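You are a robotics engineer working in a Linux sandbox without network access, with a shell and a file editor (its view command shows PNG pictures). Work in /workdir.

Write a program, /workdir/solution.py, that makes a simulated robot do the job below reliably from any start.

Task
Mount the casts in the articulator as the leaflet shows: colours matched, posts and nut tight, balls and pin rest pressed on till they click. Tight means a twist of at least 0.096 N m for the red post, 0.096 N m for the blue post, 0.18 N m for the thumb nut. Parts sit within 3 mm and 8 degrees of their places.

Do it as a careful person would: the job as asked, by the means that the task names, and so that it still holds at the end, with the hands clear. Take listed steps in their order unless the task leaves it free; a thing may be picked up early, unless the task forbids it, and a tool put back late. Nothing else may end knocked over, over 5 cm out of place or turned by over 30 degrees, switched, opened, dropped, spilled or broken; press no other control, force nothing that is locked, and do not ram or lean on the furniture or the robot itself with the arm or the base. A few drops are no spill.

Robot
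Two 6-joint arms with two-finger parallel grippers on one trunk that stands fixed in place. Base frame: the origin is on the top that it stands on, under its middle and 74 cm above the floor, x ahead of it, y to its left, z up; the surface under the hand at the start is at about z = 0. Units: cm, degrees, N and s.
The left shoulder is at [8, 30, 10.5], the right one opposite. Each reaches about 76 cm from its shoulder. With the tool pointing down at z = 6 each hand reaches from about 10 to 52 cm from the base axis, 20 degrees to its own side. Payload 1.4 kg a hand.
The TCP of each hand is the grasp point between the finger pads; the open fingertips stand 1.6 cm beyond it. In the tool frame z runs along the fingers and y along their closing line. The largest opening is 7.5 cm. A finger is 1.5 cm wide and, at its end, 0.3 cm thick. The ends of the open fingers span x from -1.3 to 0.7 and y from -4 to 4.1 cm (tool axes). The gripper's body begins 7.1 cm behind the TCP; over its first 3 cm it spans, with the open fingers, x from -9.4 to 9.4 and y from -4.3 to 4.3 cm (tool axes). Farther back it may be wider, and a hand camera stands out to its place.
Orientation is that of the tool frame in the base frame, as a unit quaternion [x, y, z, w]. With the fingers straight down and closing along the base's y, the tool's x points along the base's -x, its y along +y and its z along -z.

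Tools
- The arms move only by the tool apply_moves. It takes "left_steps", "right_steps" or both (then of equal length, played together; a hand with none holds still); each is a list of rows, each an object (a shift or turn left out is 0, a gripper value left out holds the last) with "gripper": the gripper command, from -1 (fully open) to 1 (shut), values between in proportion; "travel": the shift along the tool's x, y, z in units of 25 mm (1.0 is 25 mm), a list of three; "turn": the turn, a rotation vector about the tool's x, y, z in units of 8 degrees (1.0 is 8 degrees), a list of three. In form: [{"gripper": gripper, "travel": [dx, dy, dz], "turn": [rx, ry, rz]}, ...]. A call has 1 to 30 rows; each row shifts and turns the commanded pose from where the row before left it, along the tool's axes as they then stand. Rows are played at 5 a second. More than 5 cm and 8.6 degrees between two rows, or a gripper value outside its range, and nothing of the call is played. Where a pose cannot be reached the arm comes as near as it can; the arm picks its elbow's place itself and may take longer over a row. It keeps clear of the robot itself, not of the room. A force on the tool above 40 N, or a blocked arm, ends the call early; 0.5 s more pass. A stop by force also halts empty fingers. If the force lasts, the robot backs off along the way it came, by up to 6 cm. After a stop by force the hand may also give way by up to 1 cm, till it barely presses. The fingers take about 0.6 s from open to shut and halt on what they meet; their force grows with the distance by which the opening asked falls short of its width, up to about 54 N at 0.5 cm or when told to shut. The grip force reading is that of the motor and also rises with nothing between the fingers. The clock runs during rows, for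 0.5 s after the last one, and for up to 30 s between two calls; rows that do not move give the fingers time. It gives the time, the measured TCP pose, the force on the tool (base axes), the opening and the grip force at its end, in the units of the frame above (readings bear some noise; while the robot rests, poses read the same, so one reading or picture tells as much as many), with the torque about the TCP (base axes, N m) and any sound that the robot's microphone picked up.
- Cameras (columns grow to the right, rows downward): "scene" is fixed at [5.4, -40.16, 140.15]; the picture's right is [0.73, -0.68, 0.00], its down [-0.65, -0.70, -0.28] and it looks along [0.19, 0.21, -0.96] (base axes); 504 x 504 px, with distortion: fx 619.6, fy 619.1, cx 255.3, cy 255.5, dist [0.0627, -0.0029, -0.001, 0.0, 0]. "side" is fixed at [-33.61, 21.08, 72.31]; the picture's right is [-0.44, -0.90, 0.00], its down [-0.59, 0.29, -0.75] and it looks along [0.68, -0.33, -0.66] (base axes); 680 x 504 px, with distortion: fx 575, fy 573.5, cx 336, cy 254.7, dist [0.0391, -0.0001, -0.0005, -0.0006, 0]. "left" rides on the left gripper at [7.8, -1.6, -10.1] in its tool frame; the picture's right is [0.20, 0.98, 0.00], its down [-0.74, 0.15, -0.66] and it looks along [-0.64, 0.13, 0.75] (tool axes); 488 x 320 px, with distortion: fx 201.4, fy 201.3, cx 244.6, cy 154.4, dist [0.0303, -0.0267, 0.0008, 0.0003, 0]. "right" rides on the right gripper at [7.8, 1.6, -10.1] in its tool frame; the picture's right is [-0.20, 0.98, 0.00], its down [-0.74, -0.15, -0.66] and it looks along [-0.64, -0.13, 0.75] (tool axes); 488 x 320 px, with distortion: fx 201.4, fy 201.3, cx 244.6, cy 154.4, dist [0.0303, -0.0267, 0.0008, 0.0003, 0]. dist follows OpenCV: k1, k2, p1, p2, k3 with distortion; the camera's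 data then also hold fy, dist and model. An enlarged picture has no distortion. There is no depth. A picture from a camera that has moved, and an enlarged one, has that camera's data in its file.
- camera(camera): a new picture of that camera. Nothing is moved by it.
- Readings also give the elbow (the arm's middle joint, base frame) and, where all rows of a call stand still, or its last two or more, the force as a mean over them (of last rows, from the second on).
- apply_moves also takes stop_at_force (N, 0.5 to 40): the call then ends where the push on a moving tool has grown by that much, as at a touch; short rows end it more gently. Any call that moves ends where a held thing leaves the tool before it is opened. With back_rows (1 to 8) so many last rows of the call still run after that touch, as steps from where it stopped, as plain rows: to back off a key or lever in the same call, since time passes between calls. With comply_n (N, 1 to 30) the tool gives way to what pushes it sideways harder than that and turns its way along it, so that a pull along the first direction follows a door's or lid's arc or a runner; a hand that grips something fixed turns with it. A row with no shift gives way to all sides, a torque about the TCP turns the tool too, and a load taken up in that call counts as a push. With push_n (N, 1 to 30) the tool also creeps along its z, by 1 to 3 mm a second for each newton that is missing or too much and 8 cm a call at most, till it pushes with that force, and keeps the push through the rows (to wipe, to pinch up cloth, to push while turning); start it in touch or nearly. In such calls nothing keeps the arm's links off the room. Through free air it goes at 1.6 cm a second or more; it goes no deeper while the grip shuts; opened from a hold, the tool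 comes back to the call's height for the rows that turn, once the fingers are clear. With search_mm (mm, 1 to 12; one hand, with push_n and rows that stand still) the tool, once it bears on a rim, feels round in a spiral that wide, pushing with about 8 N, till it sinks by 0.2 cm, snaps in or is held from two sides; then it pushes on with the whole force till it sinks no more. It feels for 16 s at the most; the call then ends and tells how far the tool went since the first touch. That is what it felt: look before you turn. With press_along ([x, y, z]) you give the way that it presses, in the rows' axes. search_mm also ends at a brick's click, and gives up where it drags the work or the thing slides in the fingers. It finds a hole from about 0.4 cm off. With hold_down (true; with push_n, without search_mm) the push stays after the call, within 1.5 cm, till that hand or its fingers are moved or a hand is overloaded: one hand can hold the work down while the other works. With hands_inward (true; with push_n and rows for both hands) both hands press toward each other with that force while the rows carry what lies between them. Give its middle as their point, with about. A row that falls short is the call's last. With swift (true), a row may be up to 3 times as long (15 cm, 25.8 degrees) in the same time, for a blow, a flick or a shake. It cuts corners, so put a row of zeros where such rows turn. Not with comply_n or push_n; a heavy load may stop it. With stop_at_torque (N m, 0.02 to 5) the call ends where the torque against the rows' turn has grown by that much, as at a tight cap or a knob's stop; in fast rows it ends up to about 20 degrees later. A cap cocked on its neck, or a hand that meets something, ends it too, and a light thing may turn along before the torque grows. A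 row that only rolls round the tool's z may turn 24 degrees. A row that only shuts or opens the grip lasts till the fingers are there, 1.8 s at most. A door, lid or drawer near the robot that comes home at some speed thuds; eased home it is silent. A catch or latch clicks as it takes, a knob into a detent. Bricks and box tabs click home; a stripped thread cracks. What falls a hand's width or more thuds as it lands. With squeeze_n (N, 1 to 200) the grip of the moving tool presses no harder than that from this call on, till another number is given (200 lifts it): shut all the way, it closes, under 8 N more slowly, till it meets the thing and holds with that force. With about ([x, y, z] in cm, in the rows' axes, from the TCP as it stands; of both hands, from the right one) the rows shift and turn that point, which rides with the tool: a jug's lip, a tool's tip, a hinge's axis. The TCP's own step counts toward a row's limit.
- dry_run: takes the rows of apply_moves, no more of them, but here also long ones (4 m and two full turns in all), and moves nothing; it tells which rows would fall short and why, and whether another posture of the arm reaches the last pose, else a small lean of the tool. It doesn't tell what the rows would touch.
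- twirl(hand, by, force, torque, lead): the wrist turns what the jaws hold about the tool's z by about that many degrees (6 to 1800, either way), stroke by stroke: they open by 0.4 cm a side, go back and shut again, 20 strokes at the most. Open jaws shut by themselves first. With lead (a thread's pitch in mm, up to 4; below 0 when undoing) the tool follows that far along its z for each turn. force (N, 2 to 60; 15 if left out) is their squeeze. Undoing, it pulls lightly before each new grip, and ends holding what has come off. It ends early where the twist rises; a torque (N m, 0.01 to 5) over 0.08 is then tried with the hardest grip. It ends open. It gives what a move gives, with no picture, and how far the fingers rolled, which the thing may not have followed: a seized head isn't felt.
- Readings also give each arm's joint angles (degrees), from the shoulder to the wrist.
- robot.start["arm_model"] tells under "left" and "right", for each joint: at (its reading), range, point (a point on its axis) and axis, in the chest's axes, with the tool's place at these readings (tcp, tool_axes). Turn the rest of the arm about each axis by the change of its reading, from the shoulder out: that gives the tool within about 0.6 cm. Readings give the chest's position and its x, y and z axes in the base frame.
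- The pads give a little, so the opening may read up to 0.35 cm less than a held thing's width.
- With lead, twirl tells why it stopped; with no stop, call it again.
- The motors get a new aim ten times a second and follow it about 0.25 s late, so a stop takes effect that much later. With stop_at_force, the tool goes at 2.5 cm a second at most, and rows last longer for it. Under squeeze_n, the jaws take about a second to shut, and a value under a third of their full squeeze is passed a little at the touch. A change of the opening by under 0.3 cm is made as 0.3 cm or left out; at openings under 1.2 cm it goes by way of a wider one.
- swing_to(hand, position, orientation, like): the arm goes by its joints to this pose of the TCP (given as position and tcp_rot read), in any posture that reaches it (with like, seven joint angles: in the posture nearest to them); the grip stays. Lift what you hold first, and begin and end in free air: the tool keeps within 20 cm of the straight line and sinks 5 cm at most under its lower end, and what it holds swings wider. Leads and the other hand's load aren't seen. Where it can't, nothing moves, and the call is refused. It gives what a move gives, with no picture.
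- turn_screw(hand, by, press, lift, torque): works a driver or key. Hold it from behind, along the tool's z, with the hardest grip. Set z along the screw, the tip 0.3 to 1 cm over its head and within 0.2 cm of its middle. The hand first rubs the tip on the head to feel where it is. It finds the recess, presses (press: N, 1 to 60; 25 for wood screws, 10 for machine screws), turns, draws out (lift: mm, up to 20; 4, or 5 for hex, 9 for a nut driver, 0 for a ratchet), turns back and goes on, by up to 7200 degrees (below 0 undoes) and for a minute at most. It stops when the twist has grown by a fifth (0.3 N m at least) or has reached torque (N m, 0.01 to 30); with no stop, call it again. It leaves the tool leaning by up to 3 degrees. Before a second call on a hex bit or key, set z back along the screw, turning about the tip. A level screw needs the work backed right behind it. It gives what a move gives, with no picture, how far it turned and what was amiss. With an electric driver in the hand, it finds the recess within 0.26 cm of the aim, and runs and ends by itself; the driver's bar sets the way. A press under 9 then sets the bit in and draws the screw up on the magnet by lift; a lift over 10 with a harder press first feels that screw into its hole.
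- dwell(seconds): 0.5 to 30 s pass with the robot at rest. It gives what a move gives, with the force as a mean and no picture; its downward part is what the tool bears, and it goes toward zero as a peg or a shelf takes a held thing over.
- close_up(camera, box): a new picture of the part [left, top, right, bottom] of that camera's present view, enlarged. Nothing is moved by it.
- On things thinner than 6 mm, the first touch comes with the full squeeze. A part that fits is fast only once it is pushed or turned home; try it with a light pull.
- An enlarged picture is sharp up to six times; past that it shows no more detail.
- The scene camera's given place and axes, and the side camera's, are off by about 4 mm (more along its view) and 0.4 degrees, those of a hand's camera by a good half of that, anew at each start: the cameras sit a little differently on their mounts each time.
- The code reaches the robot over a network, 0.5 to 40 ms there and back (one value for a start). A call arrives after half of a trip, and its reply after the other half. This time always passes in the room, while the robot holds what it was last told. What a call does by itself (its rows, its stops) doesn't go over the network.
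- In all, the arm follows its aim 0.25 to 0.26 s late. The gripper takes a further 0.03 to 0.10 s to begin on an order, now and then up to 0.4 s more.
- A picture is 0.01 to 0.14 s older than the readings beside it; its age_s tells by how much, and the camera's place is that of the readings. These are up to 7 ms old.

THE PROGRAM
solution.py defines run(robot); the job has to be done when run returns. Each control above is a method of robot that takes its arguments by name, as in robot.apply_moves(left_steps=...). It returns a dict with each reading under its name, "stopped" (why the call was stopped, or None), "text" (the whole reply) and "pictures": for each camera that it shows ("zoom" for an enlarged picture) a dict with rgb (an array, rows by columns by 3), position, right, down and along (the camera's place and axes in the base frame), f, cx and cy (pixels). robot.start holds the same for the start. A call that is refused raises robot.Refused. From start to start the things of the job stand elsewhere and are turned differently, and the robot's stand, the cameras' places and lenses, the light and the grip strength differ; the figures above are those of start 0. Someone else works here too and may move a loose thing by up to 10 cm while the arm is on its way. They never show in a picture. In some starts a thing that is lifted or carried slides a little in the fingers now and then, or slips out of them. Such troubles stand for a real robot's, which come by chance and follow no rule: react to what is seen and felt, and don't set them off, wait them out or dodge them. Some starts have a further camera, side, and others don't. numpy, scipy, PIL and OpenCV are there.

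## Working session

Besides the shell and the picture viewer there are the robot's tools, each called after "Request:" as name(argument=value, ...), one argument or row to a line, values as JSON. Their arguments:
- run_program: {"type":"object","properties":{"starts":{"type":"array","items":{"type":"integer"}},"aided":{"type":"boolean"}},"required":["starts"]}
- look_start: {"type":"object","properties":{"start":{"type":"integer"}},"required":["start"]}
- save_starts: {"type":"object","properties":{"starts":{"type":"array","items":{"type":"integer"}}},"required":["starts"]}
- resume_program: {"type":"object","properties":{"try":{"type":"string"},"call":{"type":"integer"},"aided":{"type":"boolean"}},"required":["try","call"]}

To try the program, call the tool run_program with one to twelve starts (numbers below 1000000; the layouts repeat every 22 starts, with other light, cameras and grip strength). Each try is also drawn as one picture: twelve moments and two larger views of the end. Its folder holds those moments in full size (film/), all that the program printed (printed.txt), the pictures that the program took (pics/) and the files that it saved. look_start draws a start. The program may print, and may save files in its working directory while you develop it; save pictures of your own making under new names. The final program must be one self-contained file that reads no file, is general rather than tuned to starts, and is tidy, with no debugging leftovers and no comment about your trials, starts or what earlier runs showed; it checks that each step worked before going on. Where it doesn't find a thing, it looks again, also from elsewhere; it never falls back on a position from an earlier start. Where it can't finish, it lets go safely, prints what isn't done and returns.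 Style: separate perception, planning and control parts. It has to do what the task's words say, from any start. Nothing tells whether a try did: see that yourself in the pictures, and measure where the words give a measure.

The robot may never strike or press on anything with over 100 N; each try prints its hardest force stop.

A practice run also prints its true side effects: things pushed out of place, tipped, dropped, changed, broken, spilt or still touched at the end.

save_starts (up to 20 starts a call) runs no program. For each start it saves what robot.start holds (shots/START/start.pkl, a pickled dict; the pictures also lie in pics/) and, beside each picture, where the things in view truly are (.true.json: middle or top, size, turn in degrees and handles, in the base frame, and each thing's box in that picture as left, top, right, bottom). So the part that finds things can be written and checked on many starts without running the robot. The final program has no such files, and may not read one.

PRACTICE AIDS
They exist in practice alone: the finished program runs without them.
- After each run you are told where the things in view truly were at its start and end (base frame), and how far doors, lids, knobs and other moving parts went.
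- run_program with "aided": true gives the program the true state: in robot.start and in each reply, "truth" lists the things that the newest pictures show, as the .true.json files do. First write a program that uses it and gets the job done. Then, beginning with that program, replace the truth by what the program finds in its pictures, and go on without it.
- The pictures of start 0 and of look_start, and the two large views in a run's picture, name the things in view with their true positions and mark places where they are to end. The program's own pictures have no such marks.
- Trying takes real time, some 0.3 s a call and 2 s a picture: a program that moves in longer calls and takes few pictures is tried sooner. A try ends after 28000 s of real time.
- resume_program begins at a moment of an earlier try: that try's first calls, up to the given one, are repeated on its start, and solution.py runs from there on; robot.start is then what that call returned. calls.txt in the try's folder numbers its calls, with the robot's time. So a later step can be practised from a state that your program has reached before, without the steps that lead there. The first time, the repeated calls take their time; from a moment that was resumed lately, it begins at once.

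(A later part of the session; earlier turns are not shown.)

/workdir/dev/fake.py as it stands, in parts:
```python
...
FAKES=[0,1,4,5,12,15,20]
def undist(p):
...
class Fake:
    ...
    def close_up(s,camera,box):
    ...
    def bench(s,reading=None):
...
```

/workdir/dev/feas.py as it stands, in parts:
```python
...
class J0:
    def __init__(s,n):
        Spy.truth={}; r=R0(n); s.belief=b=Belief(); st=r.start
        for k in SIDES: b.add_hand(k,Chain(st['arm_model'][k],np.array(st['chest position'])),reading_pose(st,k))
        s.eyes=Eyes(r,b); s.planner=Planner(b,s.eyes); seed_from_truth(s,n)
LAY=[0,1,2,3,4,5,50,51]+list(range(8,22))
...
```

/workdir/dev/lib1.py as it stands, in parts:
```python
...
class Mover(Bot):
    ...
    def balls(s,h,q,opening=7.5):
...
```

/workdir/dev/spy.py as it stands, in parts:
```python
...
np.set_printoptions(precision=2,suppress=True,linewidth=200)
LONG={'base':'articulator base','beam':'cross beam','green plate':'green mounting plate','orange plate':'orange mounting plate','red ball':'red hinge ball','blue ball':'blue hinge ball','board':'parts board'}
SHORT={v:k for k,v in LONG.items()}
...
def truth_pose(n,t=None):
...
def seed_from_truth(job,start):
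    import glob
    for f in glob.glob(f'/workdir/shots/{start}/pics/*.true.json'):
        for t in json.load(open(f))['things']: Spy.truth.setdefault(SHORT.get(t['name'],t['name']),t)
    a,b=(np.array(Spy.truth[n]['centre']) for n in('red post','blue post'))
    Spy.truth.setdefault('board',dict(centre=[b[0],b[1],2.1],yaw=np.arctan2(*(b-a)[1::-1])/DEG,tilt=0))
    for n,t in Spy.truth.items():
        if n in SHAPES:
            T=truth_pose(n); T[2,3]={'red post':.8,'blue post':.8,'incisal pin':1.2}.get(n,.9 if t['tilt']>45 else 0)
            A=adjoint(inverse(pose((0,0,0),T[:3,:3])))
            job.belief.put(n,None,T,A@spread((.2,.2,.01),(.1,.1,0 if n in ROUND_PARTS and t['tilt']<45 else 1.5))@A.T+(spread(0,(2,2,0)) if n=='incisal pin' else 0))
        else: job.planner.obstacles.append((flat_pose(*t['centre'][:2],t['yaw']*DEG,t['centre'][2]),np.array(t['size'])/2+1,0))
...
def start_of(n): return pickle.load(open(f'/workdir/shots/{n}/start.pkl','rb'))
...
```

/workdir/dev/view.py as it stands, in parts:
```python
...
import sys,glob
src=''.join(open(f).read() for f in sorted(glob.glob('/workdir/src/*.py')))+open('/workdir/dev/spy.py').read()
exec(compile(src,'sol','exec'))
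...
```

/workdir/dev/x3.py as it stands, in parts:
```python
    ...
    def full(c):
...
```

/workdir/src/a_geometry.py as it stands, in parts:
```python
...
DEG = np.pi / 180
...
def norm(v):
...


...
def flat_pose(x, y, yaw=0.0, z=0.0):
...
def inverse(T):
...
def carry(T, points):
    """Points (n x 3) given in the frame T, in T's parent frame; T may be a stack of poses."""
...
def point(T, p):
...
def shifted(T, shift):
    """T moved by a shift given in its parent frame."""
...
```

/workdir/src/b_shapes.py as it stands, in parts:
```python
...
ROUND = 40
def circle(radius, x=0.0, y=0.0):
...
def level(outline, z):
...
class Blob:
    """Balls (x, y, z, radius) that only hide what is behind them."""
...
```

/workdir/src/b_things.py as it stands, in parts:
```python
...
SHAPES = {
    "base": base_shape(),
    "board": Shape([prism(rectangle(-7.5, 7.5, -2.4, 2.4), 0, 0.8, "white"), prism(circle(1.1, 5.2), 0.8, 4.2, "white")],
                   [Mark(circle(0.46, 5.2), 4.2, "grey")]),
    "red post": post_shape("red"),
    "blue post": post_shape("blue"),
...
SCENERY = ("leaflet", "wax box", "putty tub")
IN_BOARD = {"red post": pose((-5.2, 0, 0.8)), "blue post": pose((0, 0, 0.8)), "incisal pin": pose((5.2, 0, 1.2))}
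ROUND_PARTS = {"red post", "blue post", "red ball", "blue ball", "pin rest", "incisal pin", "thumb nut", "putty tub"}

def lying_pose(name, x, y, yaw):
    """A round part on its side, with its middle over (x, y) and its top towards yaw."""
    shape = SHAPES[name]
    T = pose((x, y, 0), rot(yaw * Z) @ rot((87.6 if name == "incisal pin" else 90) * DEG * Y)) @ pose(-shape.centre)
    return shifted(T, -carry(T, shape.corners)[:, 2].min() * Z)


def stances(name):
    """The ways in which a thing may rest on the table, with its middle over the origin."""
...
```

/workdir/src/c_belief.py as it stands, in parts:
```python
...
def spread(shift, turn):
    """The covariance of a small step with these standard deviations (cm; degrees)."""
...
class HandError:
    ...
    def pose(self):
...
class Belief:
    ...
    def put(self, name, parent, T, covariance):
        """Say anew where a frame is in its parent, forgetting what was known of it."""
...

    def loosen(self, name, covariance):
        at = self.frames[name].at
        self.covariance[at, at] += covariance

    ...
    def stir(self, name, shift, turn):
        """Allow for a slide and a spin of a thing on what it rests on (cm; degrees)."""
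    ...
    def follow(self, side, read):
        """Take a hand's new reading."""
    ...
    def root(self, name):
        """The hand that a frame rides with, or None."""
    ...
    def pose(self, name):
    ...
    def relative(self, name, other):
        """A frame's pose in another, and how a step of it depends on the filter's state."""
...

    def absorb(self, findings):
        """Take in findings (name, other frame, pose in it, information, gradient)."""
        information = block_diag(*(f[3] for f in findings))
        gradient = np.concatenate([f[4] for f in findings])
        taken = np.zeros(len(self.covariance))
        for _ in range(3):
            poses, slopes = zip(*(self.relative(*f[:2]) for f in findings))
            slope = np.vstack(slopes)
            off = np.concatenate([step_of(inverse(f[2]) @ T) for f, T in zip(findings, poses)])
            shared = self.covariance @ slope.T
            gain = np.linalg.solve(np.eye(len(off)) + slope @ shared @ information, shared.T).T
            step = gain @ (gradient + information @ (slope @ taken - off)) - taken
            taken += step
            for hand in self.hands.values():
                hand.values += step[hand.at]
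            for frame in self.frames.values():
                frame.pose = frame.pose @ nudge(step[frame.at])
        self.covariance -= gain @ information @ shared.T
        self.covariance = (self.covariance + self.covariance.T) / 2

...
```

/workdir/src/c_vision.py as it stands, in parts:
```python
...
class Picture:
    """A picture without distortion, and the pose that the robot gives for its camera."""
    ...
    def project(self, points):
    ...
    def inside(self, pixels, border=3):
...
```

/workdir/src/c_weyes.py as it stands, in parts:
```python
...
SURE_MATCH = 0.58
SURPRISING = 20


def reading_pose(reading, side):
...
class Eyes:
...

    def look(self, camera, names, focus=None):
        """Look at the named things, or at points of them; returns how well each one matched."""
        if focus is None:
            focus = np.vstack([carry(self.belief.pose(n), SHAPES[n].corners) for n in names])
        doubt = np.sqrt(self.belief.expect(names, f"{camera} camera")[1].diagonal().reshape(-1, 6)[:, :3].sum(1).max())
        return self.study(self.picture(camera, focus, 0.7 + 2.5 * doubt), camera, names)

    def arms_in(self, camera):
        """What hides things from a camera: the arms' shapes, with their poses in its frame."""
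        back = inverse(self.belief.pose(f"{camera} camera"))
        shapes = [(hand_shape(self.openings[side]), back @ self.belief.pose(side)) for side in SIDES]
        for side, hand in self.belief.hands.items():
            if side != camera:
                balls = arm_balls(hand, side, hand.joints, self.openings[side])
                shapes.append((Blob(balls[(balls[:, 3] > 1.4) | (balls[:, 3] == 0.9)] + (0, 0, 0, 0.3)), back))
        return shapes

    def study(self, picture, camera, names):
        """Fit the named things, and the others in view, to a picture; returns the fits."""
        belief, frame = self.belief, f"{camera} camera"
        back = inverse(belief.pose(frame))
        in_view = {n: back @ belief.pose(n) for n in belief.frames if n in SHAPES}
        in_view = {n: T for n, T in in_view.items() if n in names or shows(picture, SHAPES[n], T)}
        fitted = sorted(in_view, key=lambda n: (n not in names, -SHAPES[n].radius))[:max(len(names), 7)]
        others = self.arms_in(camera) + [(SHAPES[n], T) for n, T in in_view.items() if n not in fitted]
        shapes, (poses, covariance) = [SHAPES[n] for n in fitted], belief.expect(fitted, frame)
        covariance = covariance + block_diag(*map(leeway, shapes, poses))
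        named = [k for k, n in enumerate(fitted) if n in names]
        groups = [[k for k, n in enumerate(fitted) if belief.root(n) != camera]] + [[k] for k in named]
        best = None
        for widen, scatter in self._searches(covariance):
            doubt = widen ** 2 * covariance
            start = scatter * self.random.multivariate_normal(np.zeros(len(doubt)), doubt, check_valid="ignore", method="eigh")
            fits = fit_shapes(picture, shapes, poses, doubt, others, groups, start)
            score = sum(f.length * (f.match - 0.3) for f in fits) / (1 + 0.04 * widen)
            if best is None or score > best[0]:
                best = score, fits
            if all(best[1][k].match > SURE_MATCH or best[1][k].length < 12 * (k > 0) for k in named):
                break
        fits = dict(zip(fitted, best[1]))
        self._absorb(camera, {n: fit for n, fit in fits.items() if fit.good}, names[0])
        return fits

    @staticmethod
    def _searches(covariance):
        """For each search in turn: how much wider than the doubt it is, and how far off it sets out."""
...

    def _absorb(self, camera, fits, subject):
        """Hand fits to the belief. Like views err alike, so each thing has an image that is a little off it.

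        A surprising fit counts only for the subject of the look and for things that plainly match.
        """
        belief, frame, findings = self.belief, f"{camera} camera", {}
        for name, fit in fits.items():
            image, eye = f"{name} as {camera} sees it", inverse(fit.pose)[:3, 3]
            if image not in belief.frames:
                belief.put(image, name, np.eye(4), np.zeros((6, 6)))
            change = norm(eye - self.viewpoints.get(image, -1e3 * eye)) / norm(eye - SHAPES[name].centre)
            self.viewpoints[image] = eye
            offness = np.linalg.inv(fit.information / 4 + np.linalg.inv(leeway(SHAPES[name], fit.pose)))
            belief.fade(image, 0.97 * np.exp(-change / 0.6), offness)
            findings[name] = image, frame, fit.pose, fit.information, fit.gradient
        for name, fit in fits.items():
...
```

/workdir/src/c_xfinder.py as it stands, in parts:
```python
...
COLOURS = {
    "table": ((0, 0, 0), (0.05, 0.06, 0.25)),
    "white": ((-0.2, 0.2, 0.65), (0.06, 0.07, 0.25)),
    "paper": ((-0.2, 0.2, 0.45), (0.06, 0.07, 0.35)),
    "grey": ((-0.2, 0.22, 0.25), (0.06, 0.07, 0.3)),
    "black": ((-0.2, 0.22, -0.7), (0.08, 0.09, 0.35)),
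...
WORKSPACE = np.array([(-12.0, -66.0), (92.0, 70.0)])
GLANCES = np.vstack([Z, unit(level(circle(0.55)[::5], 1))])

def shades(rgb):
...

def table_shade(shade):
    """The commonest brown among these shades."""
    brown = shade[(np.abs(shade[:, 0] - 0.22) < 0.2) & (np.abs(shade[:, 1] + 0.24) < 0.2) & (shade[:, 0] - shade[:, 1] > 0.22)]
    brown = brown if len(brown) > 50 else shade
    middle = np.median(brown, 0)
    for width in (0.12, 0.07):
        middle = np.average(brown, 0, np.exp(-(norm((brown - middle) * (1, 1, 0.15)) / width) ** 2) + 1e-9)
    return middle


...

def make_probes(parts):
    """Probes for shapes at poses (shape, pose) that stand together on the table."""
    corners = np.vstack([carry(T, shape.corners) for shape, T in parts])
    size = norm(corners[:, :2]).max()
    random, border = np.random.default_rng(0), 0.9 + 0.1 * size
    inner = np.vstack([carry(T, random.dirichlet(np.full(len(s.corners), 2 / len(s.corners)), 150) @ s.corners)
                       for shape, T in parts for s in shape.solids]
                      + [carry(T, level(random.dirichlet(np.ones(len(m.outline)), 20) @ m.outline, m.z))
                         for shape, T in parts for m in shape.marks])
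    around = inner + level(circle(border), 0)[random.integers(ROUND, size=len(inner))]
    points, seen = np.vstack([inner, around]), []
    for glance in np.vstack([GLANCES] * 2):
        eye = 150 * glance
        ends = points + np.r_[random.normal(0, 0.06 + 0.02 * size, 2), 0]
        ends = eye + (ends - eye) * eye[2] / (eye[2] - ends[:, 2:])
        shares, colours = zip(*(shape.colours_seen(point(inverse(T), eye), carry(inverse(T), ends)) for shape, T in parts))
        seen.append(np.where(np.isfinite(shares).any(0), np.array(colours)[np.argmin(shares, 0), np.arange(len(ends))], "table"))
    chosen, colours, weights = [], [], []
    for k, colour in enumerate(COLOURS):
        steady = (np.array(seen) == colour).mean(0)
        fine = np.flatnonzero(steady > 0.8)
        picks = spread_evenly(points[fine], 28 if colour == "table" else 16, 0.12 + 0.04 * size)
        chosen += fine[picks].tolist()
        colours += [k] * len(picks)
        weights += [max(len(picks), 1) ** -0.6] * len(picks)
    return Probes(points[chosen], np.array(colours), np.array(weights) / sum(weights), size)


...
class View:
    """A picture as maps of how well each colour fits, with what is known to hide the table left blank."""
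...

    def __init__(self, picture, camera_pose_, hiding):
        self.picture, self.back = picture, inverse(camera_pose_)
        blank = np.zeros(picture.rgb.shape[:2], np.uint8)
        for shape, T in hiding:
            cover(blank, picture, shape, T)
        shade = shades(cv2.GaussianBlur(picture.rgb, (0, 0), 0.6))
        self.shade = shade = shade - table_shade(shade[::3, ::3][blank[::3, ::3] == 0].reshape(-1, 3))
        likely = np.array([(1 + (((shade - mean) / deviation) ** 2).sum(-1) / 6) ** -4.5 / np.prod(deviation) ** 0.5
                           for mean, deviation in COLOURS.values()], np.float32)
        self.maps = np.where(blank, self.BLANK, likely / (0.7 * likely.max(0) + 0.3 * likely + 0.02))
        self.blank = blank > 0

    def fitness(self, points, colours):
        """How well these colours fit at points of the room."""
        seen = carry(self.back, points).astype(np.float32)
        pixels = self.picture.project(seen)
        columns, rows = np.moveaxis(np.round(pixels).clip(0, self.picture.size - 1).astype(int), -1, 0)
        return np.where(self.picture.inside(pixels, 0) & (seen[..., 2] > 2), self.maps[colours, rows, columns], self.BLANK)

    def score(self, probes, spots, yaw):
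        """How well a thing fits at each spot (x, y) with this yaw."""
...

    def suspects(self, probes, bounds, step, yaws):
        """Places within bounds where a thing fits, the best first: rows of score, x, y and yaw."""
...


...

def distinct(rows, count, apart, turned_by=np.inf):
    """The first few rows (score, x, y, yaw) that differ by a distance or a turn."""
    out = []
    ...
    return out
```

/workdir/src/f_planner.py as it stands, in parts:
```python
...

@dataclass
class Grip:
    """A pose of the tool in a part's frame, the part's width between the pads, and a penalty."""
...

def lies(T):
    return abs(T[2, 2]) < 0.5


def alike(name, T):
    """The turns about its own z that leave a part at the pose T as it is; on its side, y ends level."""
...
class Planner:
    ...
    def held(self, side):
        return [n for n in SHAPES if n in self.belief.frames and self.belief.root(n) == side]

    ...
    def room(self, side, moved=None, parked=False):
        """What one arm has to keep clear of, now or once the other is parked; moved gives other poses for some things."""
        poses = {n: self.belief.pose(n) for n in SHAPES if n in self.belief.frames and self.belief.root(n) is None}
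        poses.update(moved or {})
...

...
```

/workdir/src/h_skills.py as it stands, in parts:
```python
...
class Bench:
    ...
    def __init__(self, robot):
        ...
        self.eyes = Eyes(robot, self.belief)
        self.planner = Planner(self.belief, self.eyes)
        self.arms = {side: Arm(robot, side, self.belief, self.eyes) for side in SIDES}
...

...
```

```bash
cd /workdir && python3 - <<'E'
p='src/c_xfinder.py'; s=open(p).read()
a=s.index('def table_shade'); b=s.index('@dataclass\nclass Probes')
s=s[:a]+'''def commonest_shade(samples, start):
    """The middle of the crowd of shades whose hue is near that of start."""
    for width in (0.1, 0.06):
        start = np.average(samples, 0, np.exp(-(norm((samples - start)[:, :2]) / width) ** 2) + 1e-9)
    return start


'''+s[b:]
s=s.replace('''def make_probes(parts):
    """Probes for shapes at poses (shape, pose) that stand together on the table."""''','''def make_probes(parts, blur):
    """Probes for shapes at poses (shape, pose) that stand together on the table, for a picture with this blur (cm)."""''')
s=s.replace('''    around = inner + level(circle(border), 0)[random.integers(ROUND, size=len(inner))]
''','''    edges = random.choice(np.vstack([carry(T, shape.points) for shape, T in parts]), 400)
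    around = edges + level(circle(border), 0)[random.integers(ROUND, size=len(edges))]
''')
s=s.replace('''    for glance in np.vstack([GLANCES] * 2):
        eye = 150 * glance
        ends = points + np.r_[random.normal(0, 0.06 + 0.02 * size, 2), 0]
''','''    for glance, aside in zip(np.vstack([GLANCES] * 2), level(circle(blur + 0.02 * size), 0)[::2]):
        eye = 150 * glance
        ends = points + aside
''')
s=s.replace('0.12 + 0.04 * size)','2 * blur + 0.04 * size)')
a=s.index('    def __init__(self, picture, camera_pose_'); b=s.index('    def fitness')
s=s[:a]+'''    def __init__(self, picture, where, hiding, table=None):
        self.picture, self.back = picture, inverse(where)
        self.blank = np.zeros(picture.rgb.shape[:2], np.uint8)
        for shape, T in hiding:
            self.hide(shape, T)
        shade = shades(cv2.GaussianBlur(picture.rgb, (0, 0), 0.6))
        if table is None:
            rows, columns, shown = self._pixels(level(grid_of(TABLE_MIDDLE, 1.0), 0))
            samples = shade[rows, columns][shown] if shown.sum() > 100 else shade[::3, ::3].reshape(-1, 3)
            self.table = commonest_shade(samples, np.median(samples, 0))
        else:
            self.table = commonest_shade(shade[::3, ::3].reshape(-1, 3), table)
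        shade = (shade - self.table).astype(np.float32)
        likely = np.array([(1 + (((shade - np.float32(mean)) / np.float32(deviation)) ** 2).sum(-1) / 6) ** -4.5
                           for mean, deviation in COLOURS.values()])
        self.maps = likely / (0.8 * likely.max(0) + 0.2 * likely + 0.004)

    def hide(self, shape, T):
        """Blank out a shape at the pose T in the camera's frame."""
        if isinstance(shape, Blob):
            centres = carry(T, shape.balls[:, :3])
            for pixel, depth, radius in zip(self.picture.project(centres), centres[:, 2], shape.balls[:, 3]):
                if depth > 2 * radius:
                    cv2.circle(self.blank, pixel.astype(int).tolist(), int(self.picture.focal * radius / depth), 1, -1)
            return
        for corners in (carry(T, solid.corners) for solid in shape.solids):
            if corners[:, 2].min() > 1:
                cv2.fillConvexPoly(self.blank, cv2.convexHull(self.picture.project(corners).astype(np.int32)), 1)

    def _pixels(self, points):
        seen = carry(self.back.astype(np.float32), points.astype(np.float32))
        pixels = self.picture.project(seen)
        columns, rows = np.moveaxis(np.round(pixels).clip(0, self.picture.size - 1).astype(int), -1, 0)
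        return rows, columns, self.picture.inside(pixels, 0) & (seen[..., 2] > 2) & (self.blank[rows, columns] == 0)

'''+s[b:]
a=s.index('        seen = carry(self.back, points).astype'); b=s.index('    def score')
s=s[:a]+'''        rows, columns, shown = self._pixels(points)
        return np.where(shown, self.maps[colours, rows, columns], self.BLANK)

'''+s[b:]
a=s.index('    def suspects'); b=s.index('def distinct')
s=s[:a]+'''    def suspects(self, probes, spots, yaws):
        """How well a thing fits at the likelier of these spots: rows of score, x, y and yaw, the best first."""
        places, own = level(spots, 0)[:, None], np.flatnonzero(probes.colours > 0)
        core = own[np.argsort(norm(probes.points[own, :2]))[:4]]
        places = places[self.fitness(places + probes.points[core] * Z, probes.colours[core]).max(1) > self.BLANK - 0.02]
        if len(places) > 1500:
            places = places[(self.fitness(places + level(circle(probes.size + 2)[::4], 0), 0) > 0.6).sum(1) > 1]
        spots = places[:, 0, :2]
        rows = np.vstack([np.c_[self.score(probes, spots, yaw), spots, np.full(len(spots), yaw)] for yaw in yaws])
        return rows[np.argsort(-rows[:, 0])[:20000]]


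def grid_of(bounds, step):
    return np.stack(np.meshgrid(*(np.arange(low, high, step) for low, high in np.transpose(bounds))), -1).reshape(-1, 2)


'''+s[b:]
s=s.replace('GLANCES =','TABLE_MIDDLE = np.array([(8.0, -22.0), (44.0, 32.0)])\nGLANCES =')
s+='''

class Finder:
    """Searches whole pictures for things by their colours, and makes sure of each by its edges in a closer view."""

    def __init__(self, belief, eyes):
        self.belief, self.eyes = belief, eyes
        for name in SHAPES:
            belief.lose(name)
        for name, T in IN_BOARD.items():
            belief.put(name, "board", T, spread((0.1, 0.1, 0.05), (0.7, 0.7, 0)))

    def family(self, name):
        """A thing and what rides on it."""
        return [name] + [n for n in SHAPES if self.belief.frames[n].parent == name]

    def probes(self, name, stance, blur):
        return make_probes([(SHAPES[n], stance @ self.belief.relative(n, name)[0]) for n in self.family(name)], blur)

    def view(self, picture, camera, sought=(), table=None):
        where = self.belief.pose(f"{camera} camera")
        known = [(SHAPES[n], inverse(where) @ self.belief.pose(n)) for n in self.belief.known(SHAPES) if n not in sought]
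        return View(picture, where, self.eyes.arms_in(camera) + known, table)

    def search(self, camera, names):
        """Look for lost things in all that a camera sees; returns those that stay lost."""
        overview = self.view(self.eyes.whole_picture(camera), camera)
        lost = []
        for name in sorted(names, key=lambda n: -SHAPES[n].radius):
            suspects = []
            for stance in stances(name):
                probes = self.probes(name, stance, 0.2)
                rows = overview.suspects(probes, grid_of(WORKSPACE, 0.35 + 0.06 * probes.size), yaws_for(probes.size, 1.0))
                suspects += [(row, stance) for row in distinct(rows, 3, probes.size) if row[0] > 0.5]
            suspects.sort(key=lambda suspect: -suspect[0][0])
            if any(self.confirm(camera, name, stance, row, overview.table) for row, stance in suspects[:4]):
                for n in self.family(name):
                    overview.hide(SHAPES[n], overview.back @ self.belief.pose(n))
            else:
                self.belief.lose(name)
                lost.append(name)
        return lost

    def suppose(self, name, stance, row):
        """Believe a thing to rest about where a row (score, x, y, yaw) says."""
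        self.belief.put(name, None, flat_pose(*row[1:]) @ stance, spread(0.01, 0.1))
        self.belief.stir(name, 0.7, 4 * (name not in ROUND_PARTS or lies(stance)))

    def confirm(self, camera, name, stance, row, table):
        """Take a closer look at a suspect; where it is the thing, the belief learns its place."""
        family, probes = self.family(name), self.probes(name, stance, 0.06)
        self.suppose(name, stance, row)
        corners = np.vstack([carry(self.belief.pose(n), SHAPES[n].corners) for n in family])
        picture = self.eyes.picture(camera, corners, 3.0)
        reach = 1 + 0.1 * probes.size
        spots = grid_of([row[1:3] - reach, row[1:3] + reach], reach / 8)
        rows = self.view(picture, camera, family, table).suspects(probes, spots, yaws_for(probes.size, 0.4))
        round_ = name in ROUND_PARTS and not lies(stance)
        tried = []
        for row in distinct(rows, 1 if round_ else 5, np.inf, 25 * DEG):
            if row[0] > max(rows[0, 0] - 0.15, 0.6):
                self.suppose(name, stance, row)
                fits = self.eyes.fit(picture, camera, family, once=True)
                match = np.average([fits[n].match for n in family], weights=[fits[n].length + 1e-6 for n in family])
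                tried.append((match + row[0], match, row, fits))
        if not tried:
            return False
        _, match, row, fits = max(tried, key=lambda t: t[0])
        if match < 0.5:
            return False
        self.suppose(name, stance, row)
        self.eyes.absorb(camera, fits, name)
        return True

    def gone(self, names):
        """Those of the things that the scene camera should see in their places, but doesn't."""
        picture, missing = self.eyes.whole_picture("scene"), []
        view = self.view(picture, "scene", [n for name in names for n in self.family(name)])
        for name in names:
            T = self.belief.pose(name)
            probes = self.probes(name, shifted(T, -point(T, SHAPES[name].centre) * (1, 1, 0)), 0.2)
            spots = point(T, SHAPES[name].centre)[:2] + grid_of([(-0.4, -0.4), (0.5, 0.5)], 0.4)
            own = probes.colours > 0
            rows, columns, shown = view._pixels(level(spots, 0)[:, None] + probes.points[own])
            fitness = view.maps[probes.colours[own], rows, columns]
            if shown.mean() > 0.5 and ((fitness * shown).sum(1) / (shown.sum(1) + 1e-6)).max() < 0.5:
                missing.append(name)
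        return missing


def yaws_for(size, step):
    """Yaws between which the far end of a thing of this size moves by about a step."""
    return np.linspace(0, 2 * np.pi, int(np.clip(2 * np.pi * size / step, 16, 90)), endpoint=False)
'''
open(p,'w').write(s)

p='src/c_belief.py'; s=open(p).read()
s=s.replace('''    def loosen(self, name, covariance):''','''    def lose(self, name):
        """Forget where a thing is. Till it is found again it lies far under the floor, with all that rides on it."""
        self.put(name, None, pose(-1000 * Z), np.zeros((6, 6)))

    def known(self, names):
        return [name for name in names if self.pose(name)[2, 3] > -100]

    def loosen(self, name, covariance):''')
open(p,'w').write(s)

p='src/c_weyes.py'; s=open(p).read()
s=s.replace('''    def look(self''','''    def whole_picture(self, camera):
        reply = self.robot.close_up(camera=camera, box=[0, 0, *self.lenses[camera].size.tolist()])
        return Picture(reply["pictures"]["zoom"])

    def look(self''')
s=s.replace('''        """Fit the named things, and the others in view, to a picture; returns the fits."""
''','''        fits = self.fit(picture, camera, names)
        self.absorb(camera, fits, names[0])
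        return fits

    def fit(self, picture, camera, names, once=False):
        """Fit the named things, and the other parts in view, to a picture."""
''')
s=s.replace('for n in belief.frames if n in SHAPES}','for n in belief.known(SHAPES)}')
s=s.replace('fitted = sorted(in_view, key=lambda n: (n not in names, -SHAPES[n].radius))[:max(len(names), 7)]','''fitted = [n for n in in_view if n in names or n not in SCENERY]
        fitted = sorted(fitted, key=lambda n: (n not in names, -SHAPES[n].radius))[:max(len(names), 7)]''')
s=s.replace('in self._searches(covariance):','in [(1, 0)] if once else self._searches(covariance):')
s=s.replace('''        fits = dict(zip(fitted, best[1]))
        self._absorb(camera, {n: fit for n, fit in fits.items() if fit.good}, names[0])
        return fits
''','''        return dict(zip(fitted, best[1]))
''')
s=s.replace('def _absorb(self','def absorb(self').replace('''f"{camera} camera", {}
        for name, fit in fits.items():''','''f"{camera} camera", {}
        fits = {name: fit for name, fit in fits.items() if fit.good}
        for name, fit in fits.items():''')
s=s.replace('''        for side, hand in self.belief.hands.items():
            if side != camera:''','''        shapes.append((MAST, back))
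        for side, hand in self.belief.hands.items():
            if side != camera:''')
s=s.replace('SURPRISING = 20\n','SURPRISING = 20\nMAST = Blob(np.array([(0, 0, z, 5.5 if z < 12 else 2.6) for z in range(2, 80, 3)], float))\n')
open(p,'w').write(s)
p='src/f_planner.py'; s=open(p).read()
s=s.replace('''def lies(T):
    return abs(T[2, 2]) < 0.5


''','').replace('[n for n in SHAPES if n in self.belief.frames and self.belief.root(n) == side]','[n for n in SHAPES if self.belief.root(n) == side]').replace('for n in SHAPES if n in self.belief.frames and self.belief.root(n) is None}','for n in self.belief.known(SHAPES) if self.belief.root(n) is None}')
open(p,'w').write(s)
p='src/b_things.py'; s=open(p).read()
s=s.replace('def lying_pose','''def lies(T):
    return abs(T[2, 2]) < 0.45


def lying_pose''')
open(p,'w').write(s)
p='src/h_skills.py'; s=open(p).read()
s=s.replace('''        self.planner = Planner''','''        self.finder = Finder(self.belief, self.eyes)
        self.planner = Planner''')
open(p,'w').write(s)
p='dev/spy.py'; s=open(p).read()
s=s.replace("'board':'parts board'}","'board':'parts board','putty tub':'putty base tub'}")
s=s.replace("""        if n in SHAPES:
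            T=truth_pose(n);""","""        if n=='leaflet': job.belief.put(n,None,flat_pose(*t['centre'][:2],t['yaw']*DEG)@pose((0,-1.9,0))@stances(n)[0],spread(.1,.1))
        elif n in SHAPES:
            T=truth_pose(n);""")
open(p,'w').write(s)
p='dev/feas.py'; s=open(p).read()
s=s.replace("s.planner=Planner","s.finder=Finder(b,s.eyes); s.planner=Planner")
open(p,'w').write(s)
E
cat > dev/t12.py <<'E'
from fake import *
from feas import J0,LAY
names=list(COLOURS); S={(k,z):[] for k in names for z in 'ozh'}; sc={}
def gather(J,pic,cam,z,ns,table=None):
    v=View(pic,J.belief.pose(cam+' camera'),J.eyes.arms_in(cam),table); sh=shades(cv2.GaussianBlur(pic.rgb,(0,0),.6))-v.table
    for n in ns:
        T=J.belief.pose(n); c=point(T,SHAPES[n].centre)*(1,1,0); p=J.finder.probes(n,shifted(T,-c),.06 if z=='z' else .2)
        R=2 if z!='h' else 4
        g=c[:2]+grid_of([(-R,-R),(R,R)],.15); s=v.score(p,g,0); r,cc,ok=v._pixels(np.r_[g[s.argmax()],0]+p.points)
        if ok.mean()>.85:
            sc.setdefault((n,z),[]).append(s.max())
            if s.max()>.5:
                for k,x in zip(p.colours[ok],sh[r[ok],cc[ok]]): S[names[k],z].append(x)
    return v.table
def things(J): return [n for n in J.belief.known(SHAPES) if n not in IN_BOARD]
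for L in LAY:
    J=J0(L); gather(J,Picture(undist(start_of(L)['pictures']['scene'])),'scene','o',things(J))
for L in FAKES:
    r=Fake(L); J=r.bench(); seed_from_truth(J,L); tb=gather(J,J.eyes.whole_picture('scene'),'scene','o',things(J))
    for n in things(J): gather(J,J.eyes.picture('scene',J.corners(n),3),'scene','z',[n],tb)
    for side,p,rd in r.D['hand']:
        J.belief.follow(side,reading_pose(rd,side)); gather(J,Picture(p),side,'h',things(J))
for k in names:
    print('%7s'%k,end='')
    for z in 'ozh':
        x=np.array(S[k,z])
        if len(x): lo,m,hi=np.percentile(x,[10,50,90],0); print(' |%4d'%len(x),(lo+2*m+hi)/4,(hi-lo)/2.56,end='')
    print()
for n in SHAPES: print('%12s'%n,*['%s %.2f %.2f (%d)'%(z,min(sc[n,z]),np.median(sc[n,z]),len(sc[n,z])) for z in 'ozh' if (n,z) in sc])
E
cd dev && time python3 t12.py
```

```text
  table |8851 [-0.    0.01 -0.07] [0.02 0.02 0.21] |2447 [-0.   0.  -0.1] [0.01 0.01 0.18] |2669 [-0.01  0.02 -0.02] [0.04 0.05 0.28]
  white |1153 [-0.14  0.15  0.66] [0.02 0.02 0.16] | 370 [-0.15  0.15  0.61] [0.02 0.02 0.17] | 349 [-0.13  0.14  0.56] [0.02 0.02 0.31]
  paper |  16 [-0.13  0.13  0.44] [0.01 0.01 0.17] |  16 [-0.13  0.13  0.49] [0.01 0.01 0.09]
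   grey |1698 [-0.12  0.15  0.28] [0.05 0.03 0.19] | 721 [-0.13  0.16  0.22] [0.04 0.03 0.22] | 471 [-0.1   0.14  0.24] [0.06 0.05 0.34]
  black | 812 [-0.11  0.15 -0.51] [0.04 0.04 0.26] | 252 [-0.11  0.15 -0.67] [0.05 0.06 0.35] | 219 [-0.07  0.09 -0.36] [0.06 0.07 0.56]
  slate
    red | 562 [ 0.59  0.09 -0.17] [0.19 0.04 0.19] | 167 [ 0.78  0.09 -0.26] [0.16 0.04 0.26] | 214 [ 0.53  0.09 -0.16] [0.27 0.05 0.37]
   pink | 320 [0.68 0.21 0.03] [0.09 0.03 0.14] |  80 [ 0.74  0.23 -0.03] [0.04 0.02 0.1 ] | 128 [0.64 0.21 0.08] [0.17 0.04 0.19]
 orange | 432 [ 0.38 -0.42  0.05] [0.05 0.1  0.11] | 112 [ 0.41 -0.48  0.08] [0.03 0.1  0.08] | 144 [ 0.36 -0.37  0.12] [0.08 0.16 0.19]
 yellow | 352 [-0.04 -0.22  0.28] [0.01 0.04 0.18] |  80 [-0.04 -0.24  0.32] [0.01 0.03 0.19] | 126 [-0.03 -0.18  0.32] [0.03 0.1  0.28]
  green | 368 [-0.73 -0.26 -0.09] [0.14 0.05 0.12] | 112 [-0.81 -0.28 -0.09] [0.05 0.02 0.14] |  62 [-0.71 -0.24 -0.  ] [0.23 0.09 0.14]
   blue | 614 [-0.48  0.57 -0.02] [0.16 0.11 0.24] | 192 [-0.62  0.66 -0.11] [0.1  0.06 0.22] | 136 [-0.36  0.49 -0.19] [0.18 0.19 0.35]
        base o 0.76 0.95 (26) z 0.85 0.95 (7) h 0.52 0.81 (7)
       board o 0.85 0.91 (22) z 0.86 0.89 (7) h 0.65 0.86 (6)
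    red post
   blue post
        beam o 0.79 0.93 (22) z 0.70 0.89 (7) h 0.65 0.79 (8)
    red ball o 0.77 0.86 (29) z 0.77 0.88 (7) h 0.59 0.76 (12)
   blue ball o 0.70 0.79 (28) z 0.78 0.85 (7) h 0.56 0.67 (7)
 green plate o 0.92 0.97 (23) z 0.99 0.99 (7) h 0.70 0.89 (4)
    pin rest o 0.50 0.95 (23) z 0.91 0.94 (6) h 0.58 0.86 (6)
  lower cast o 0.95 0.99 (22) z 0.95 0.99 (5) h 0.58 0.84 (8)
    wax bite o 0.88 0.93 (20) z 0.91 0.98 (5) h 0.48 0.87 (9)
  upper cast o 0.75 0.97 (26) z 0.78 0.97 (7) h 0.58 0.86 (10)
orange plate o 0.68 0.78 (27) z 0.69 0.89 (7) h 0.62 0.75 (9)
   upper arm o 0.72 0.92 (20) z 0.82 0.93 (7) h 0.61 0.63 (2)
 incisal pin
   thumb nut o 0.92 0.97 (28) z 0.87 0.95 (7) h 0.51 0.82 (11)
     leaflet o 0.72 0.72 (1) z 0.72 0.72 (1)
     wax box o 0.85 0.85 (1) z 0.87 0.87 (1)
   putty tub o 0.91 0.95 (5) z 0.91 0.95 (2)
real	0m35.105s
user	0m35.286s
sys	0m0.399s
```

```bash
cd /workdir && wc -l src/*.py dev/*.py
```

```text
   116 src/a_geometry.py
   198 src/b_shapes.py
    97 src/b_things.py
   200 src/c_belief.py
   208 src/c_vision.py
   145 src/c_weyes.py
   249 src/c_xfinder.py
    92 src/d_kinematics.py
   139 src/e_room.py
   332 src/f_planner.py
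    38 src/f_steps.py
   137 src/g_arm.py
   271 src/h_skills.py
    14 dev/a1.py
    21 dev/armdata.py
    48 dev/armfit.py
    52 dev/dims.py
     5 dev/env.py
    31 dev/fake.py
    20 dev/feas.py
    44 dev/fitdims.py
    77 dev/lib0.py
    64 dev/lib1.py
    35 dev/mkobs.py
    28 dev/mkobs2.py
    14 dev/plot.py
    23 dev/rect.py
    88 dev/spy.py
     6 dev/t1.py
    20 dev/t10.py
    14 dev/t11.py
    29 dev/t12.py
    11 dev/t2.py
    17 dev/t3.py
    10 dev/t4.py
     8 dev/t5.py
    17 dev/t6.py
     8 dev/t7.py
    47 dev/t8.py
    10 dev/t9.py
    53 dev/tr.py
    22 dev/view.py
    13 dev/ws.py
    70 dev/x0.py
     5 dev/x1.py
    16 dev/x2.py
    20 dev/x3.py
  3182 total
```

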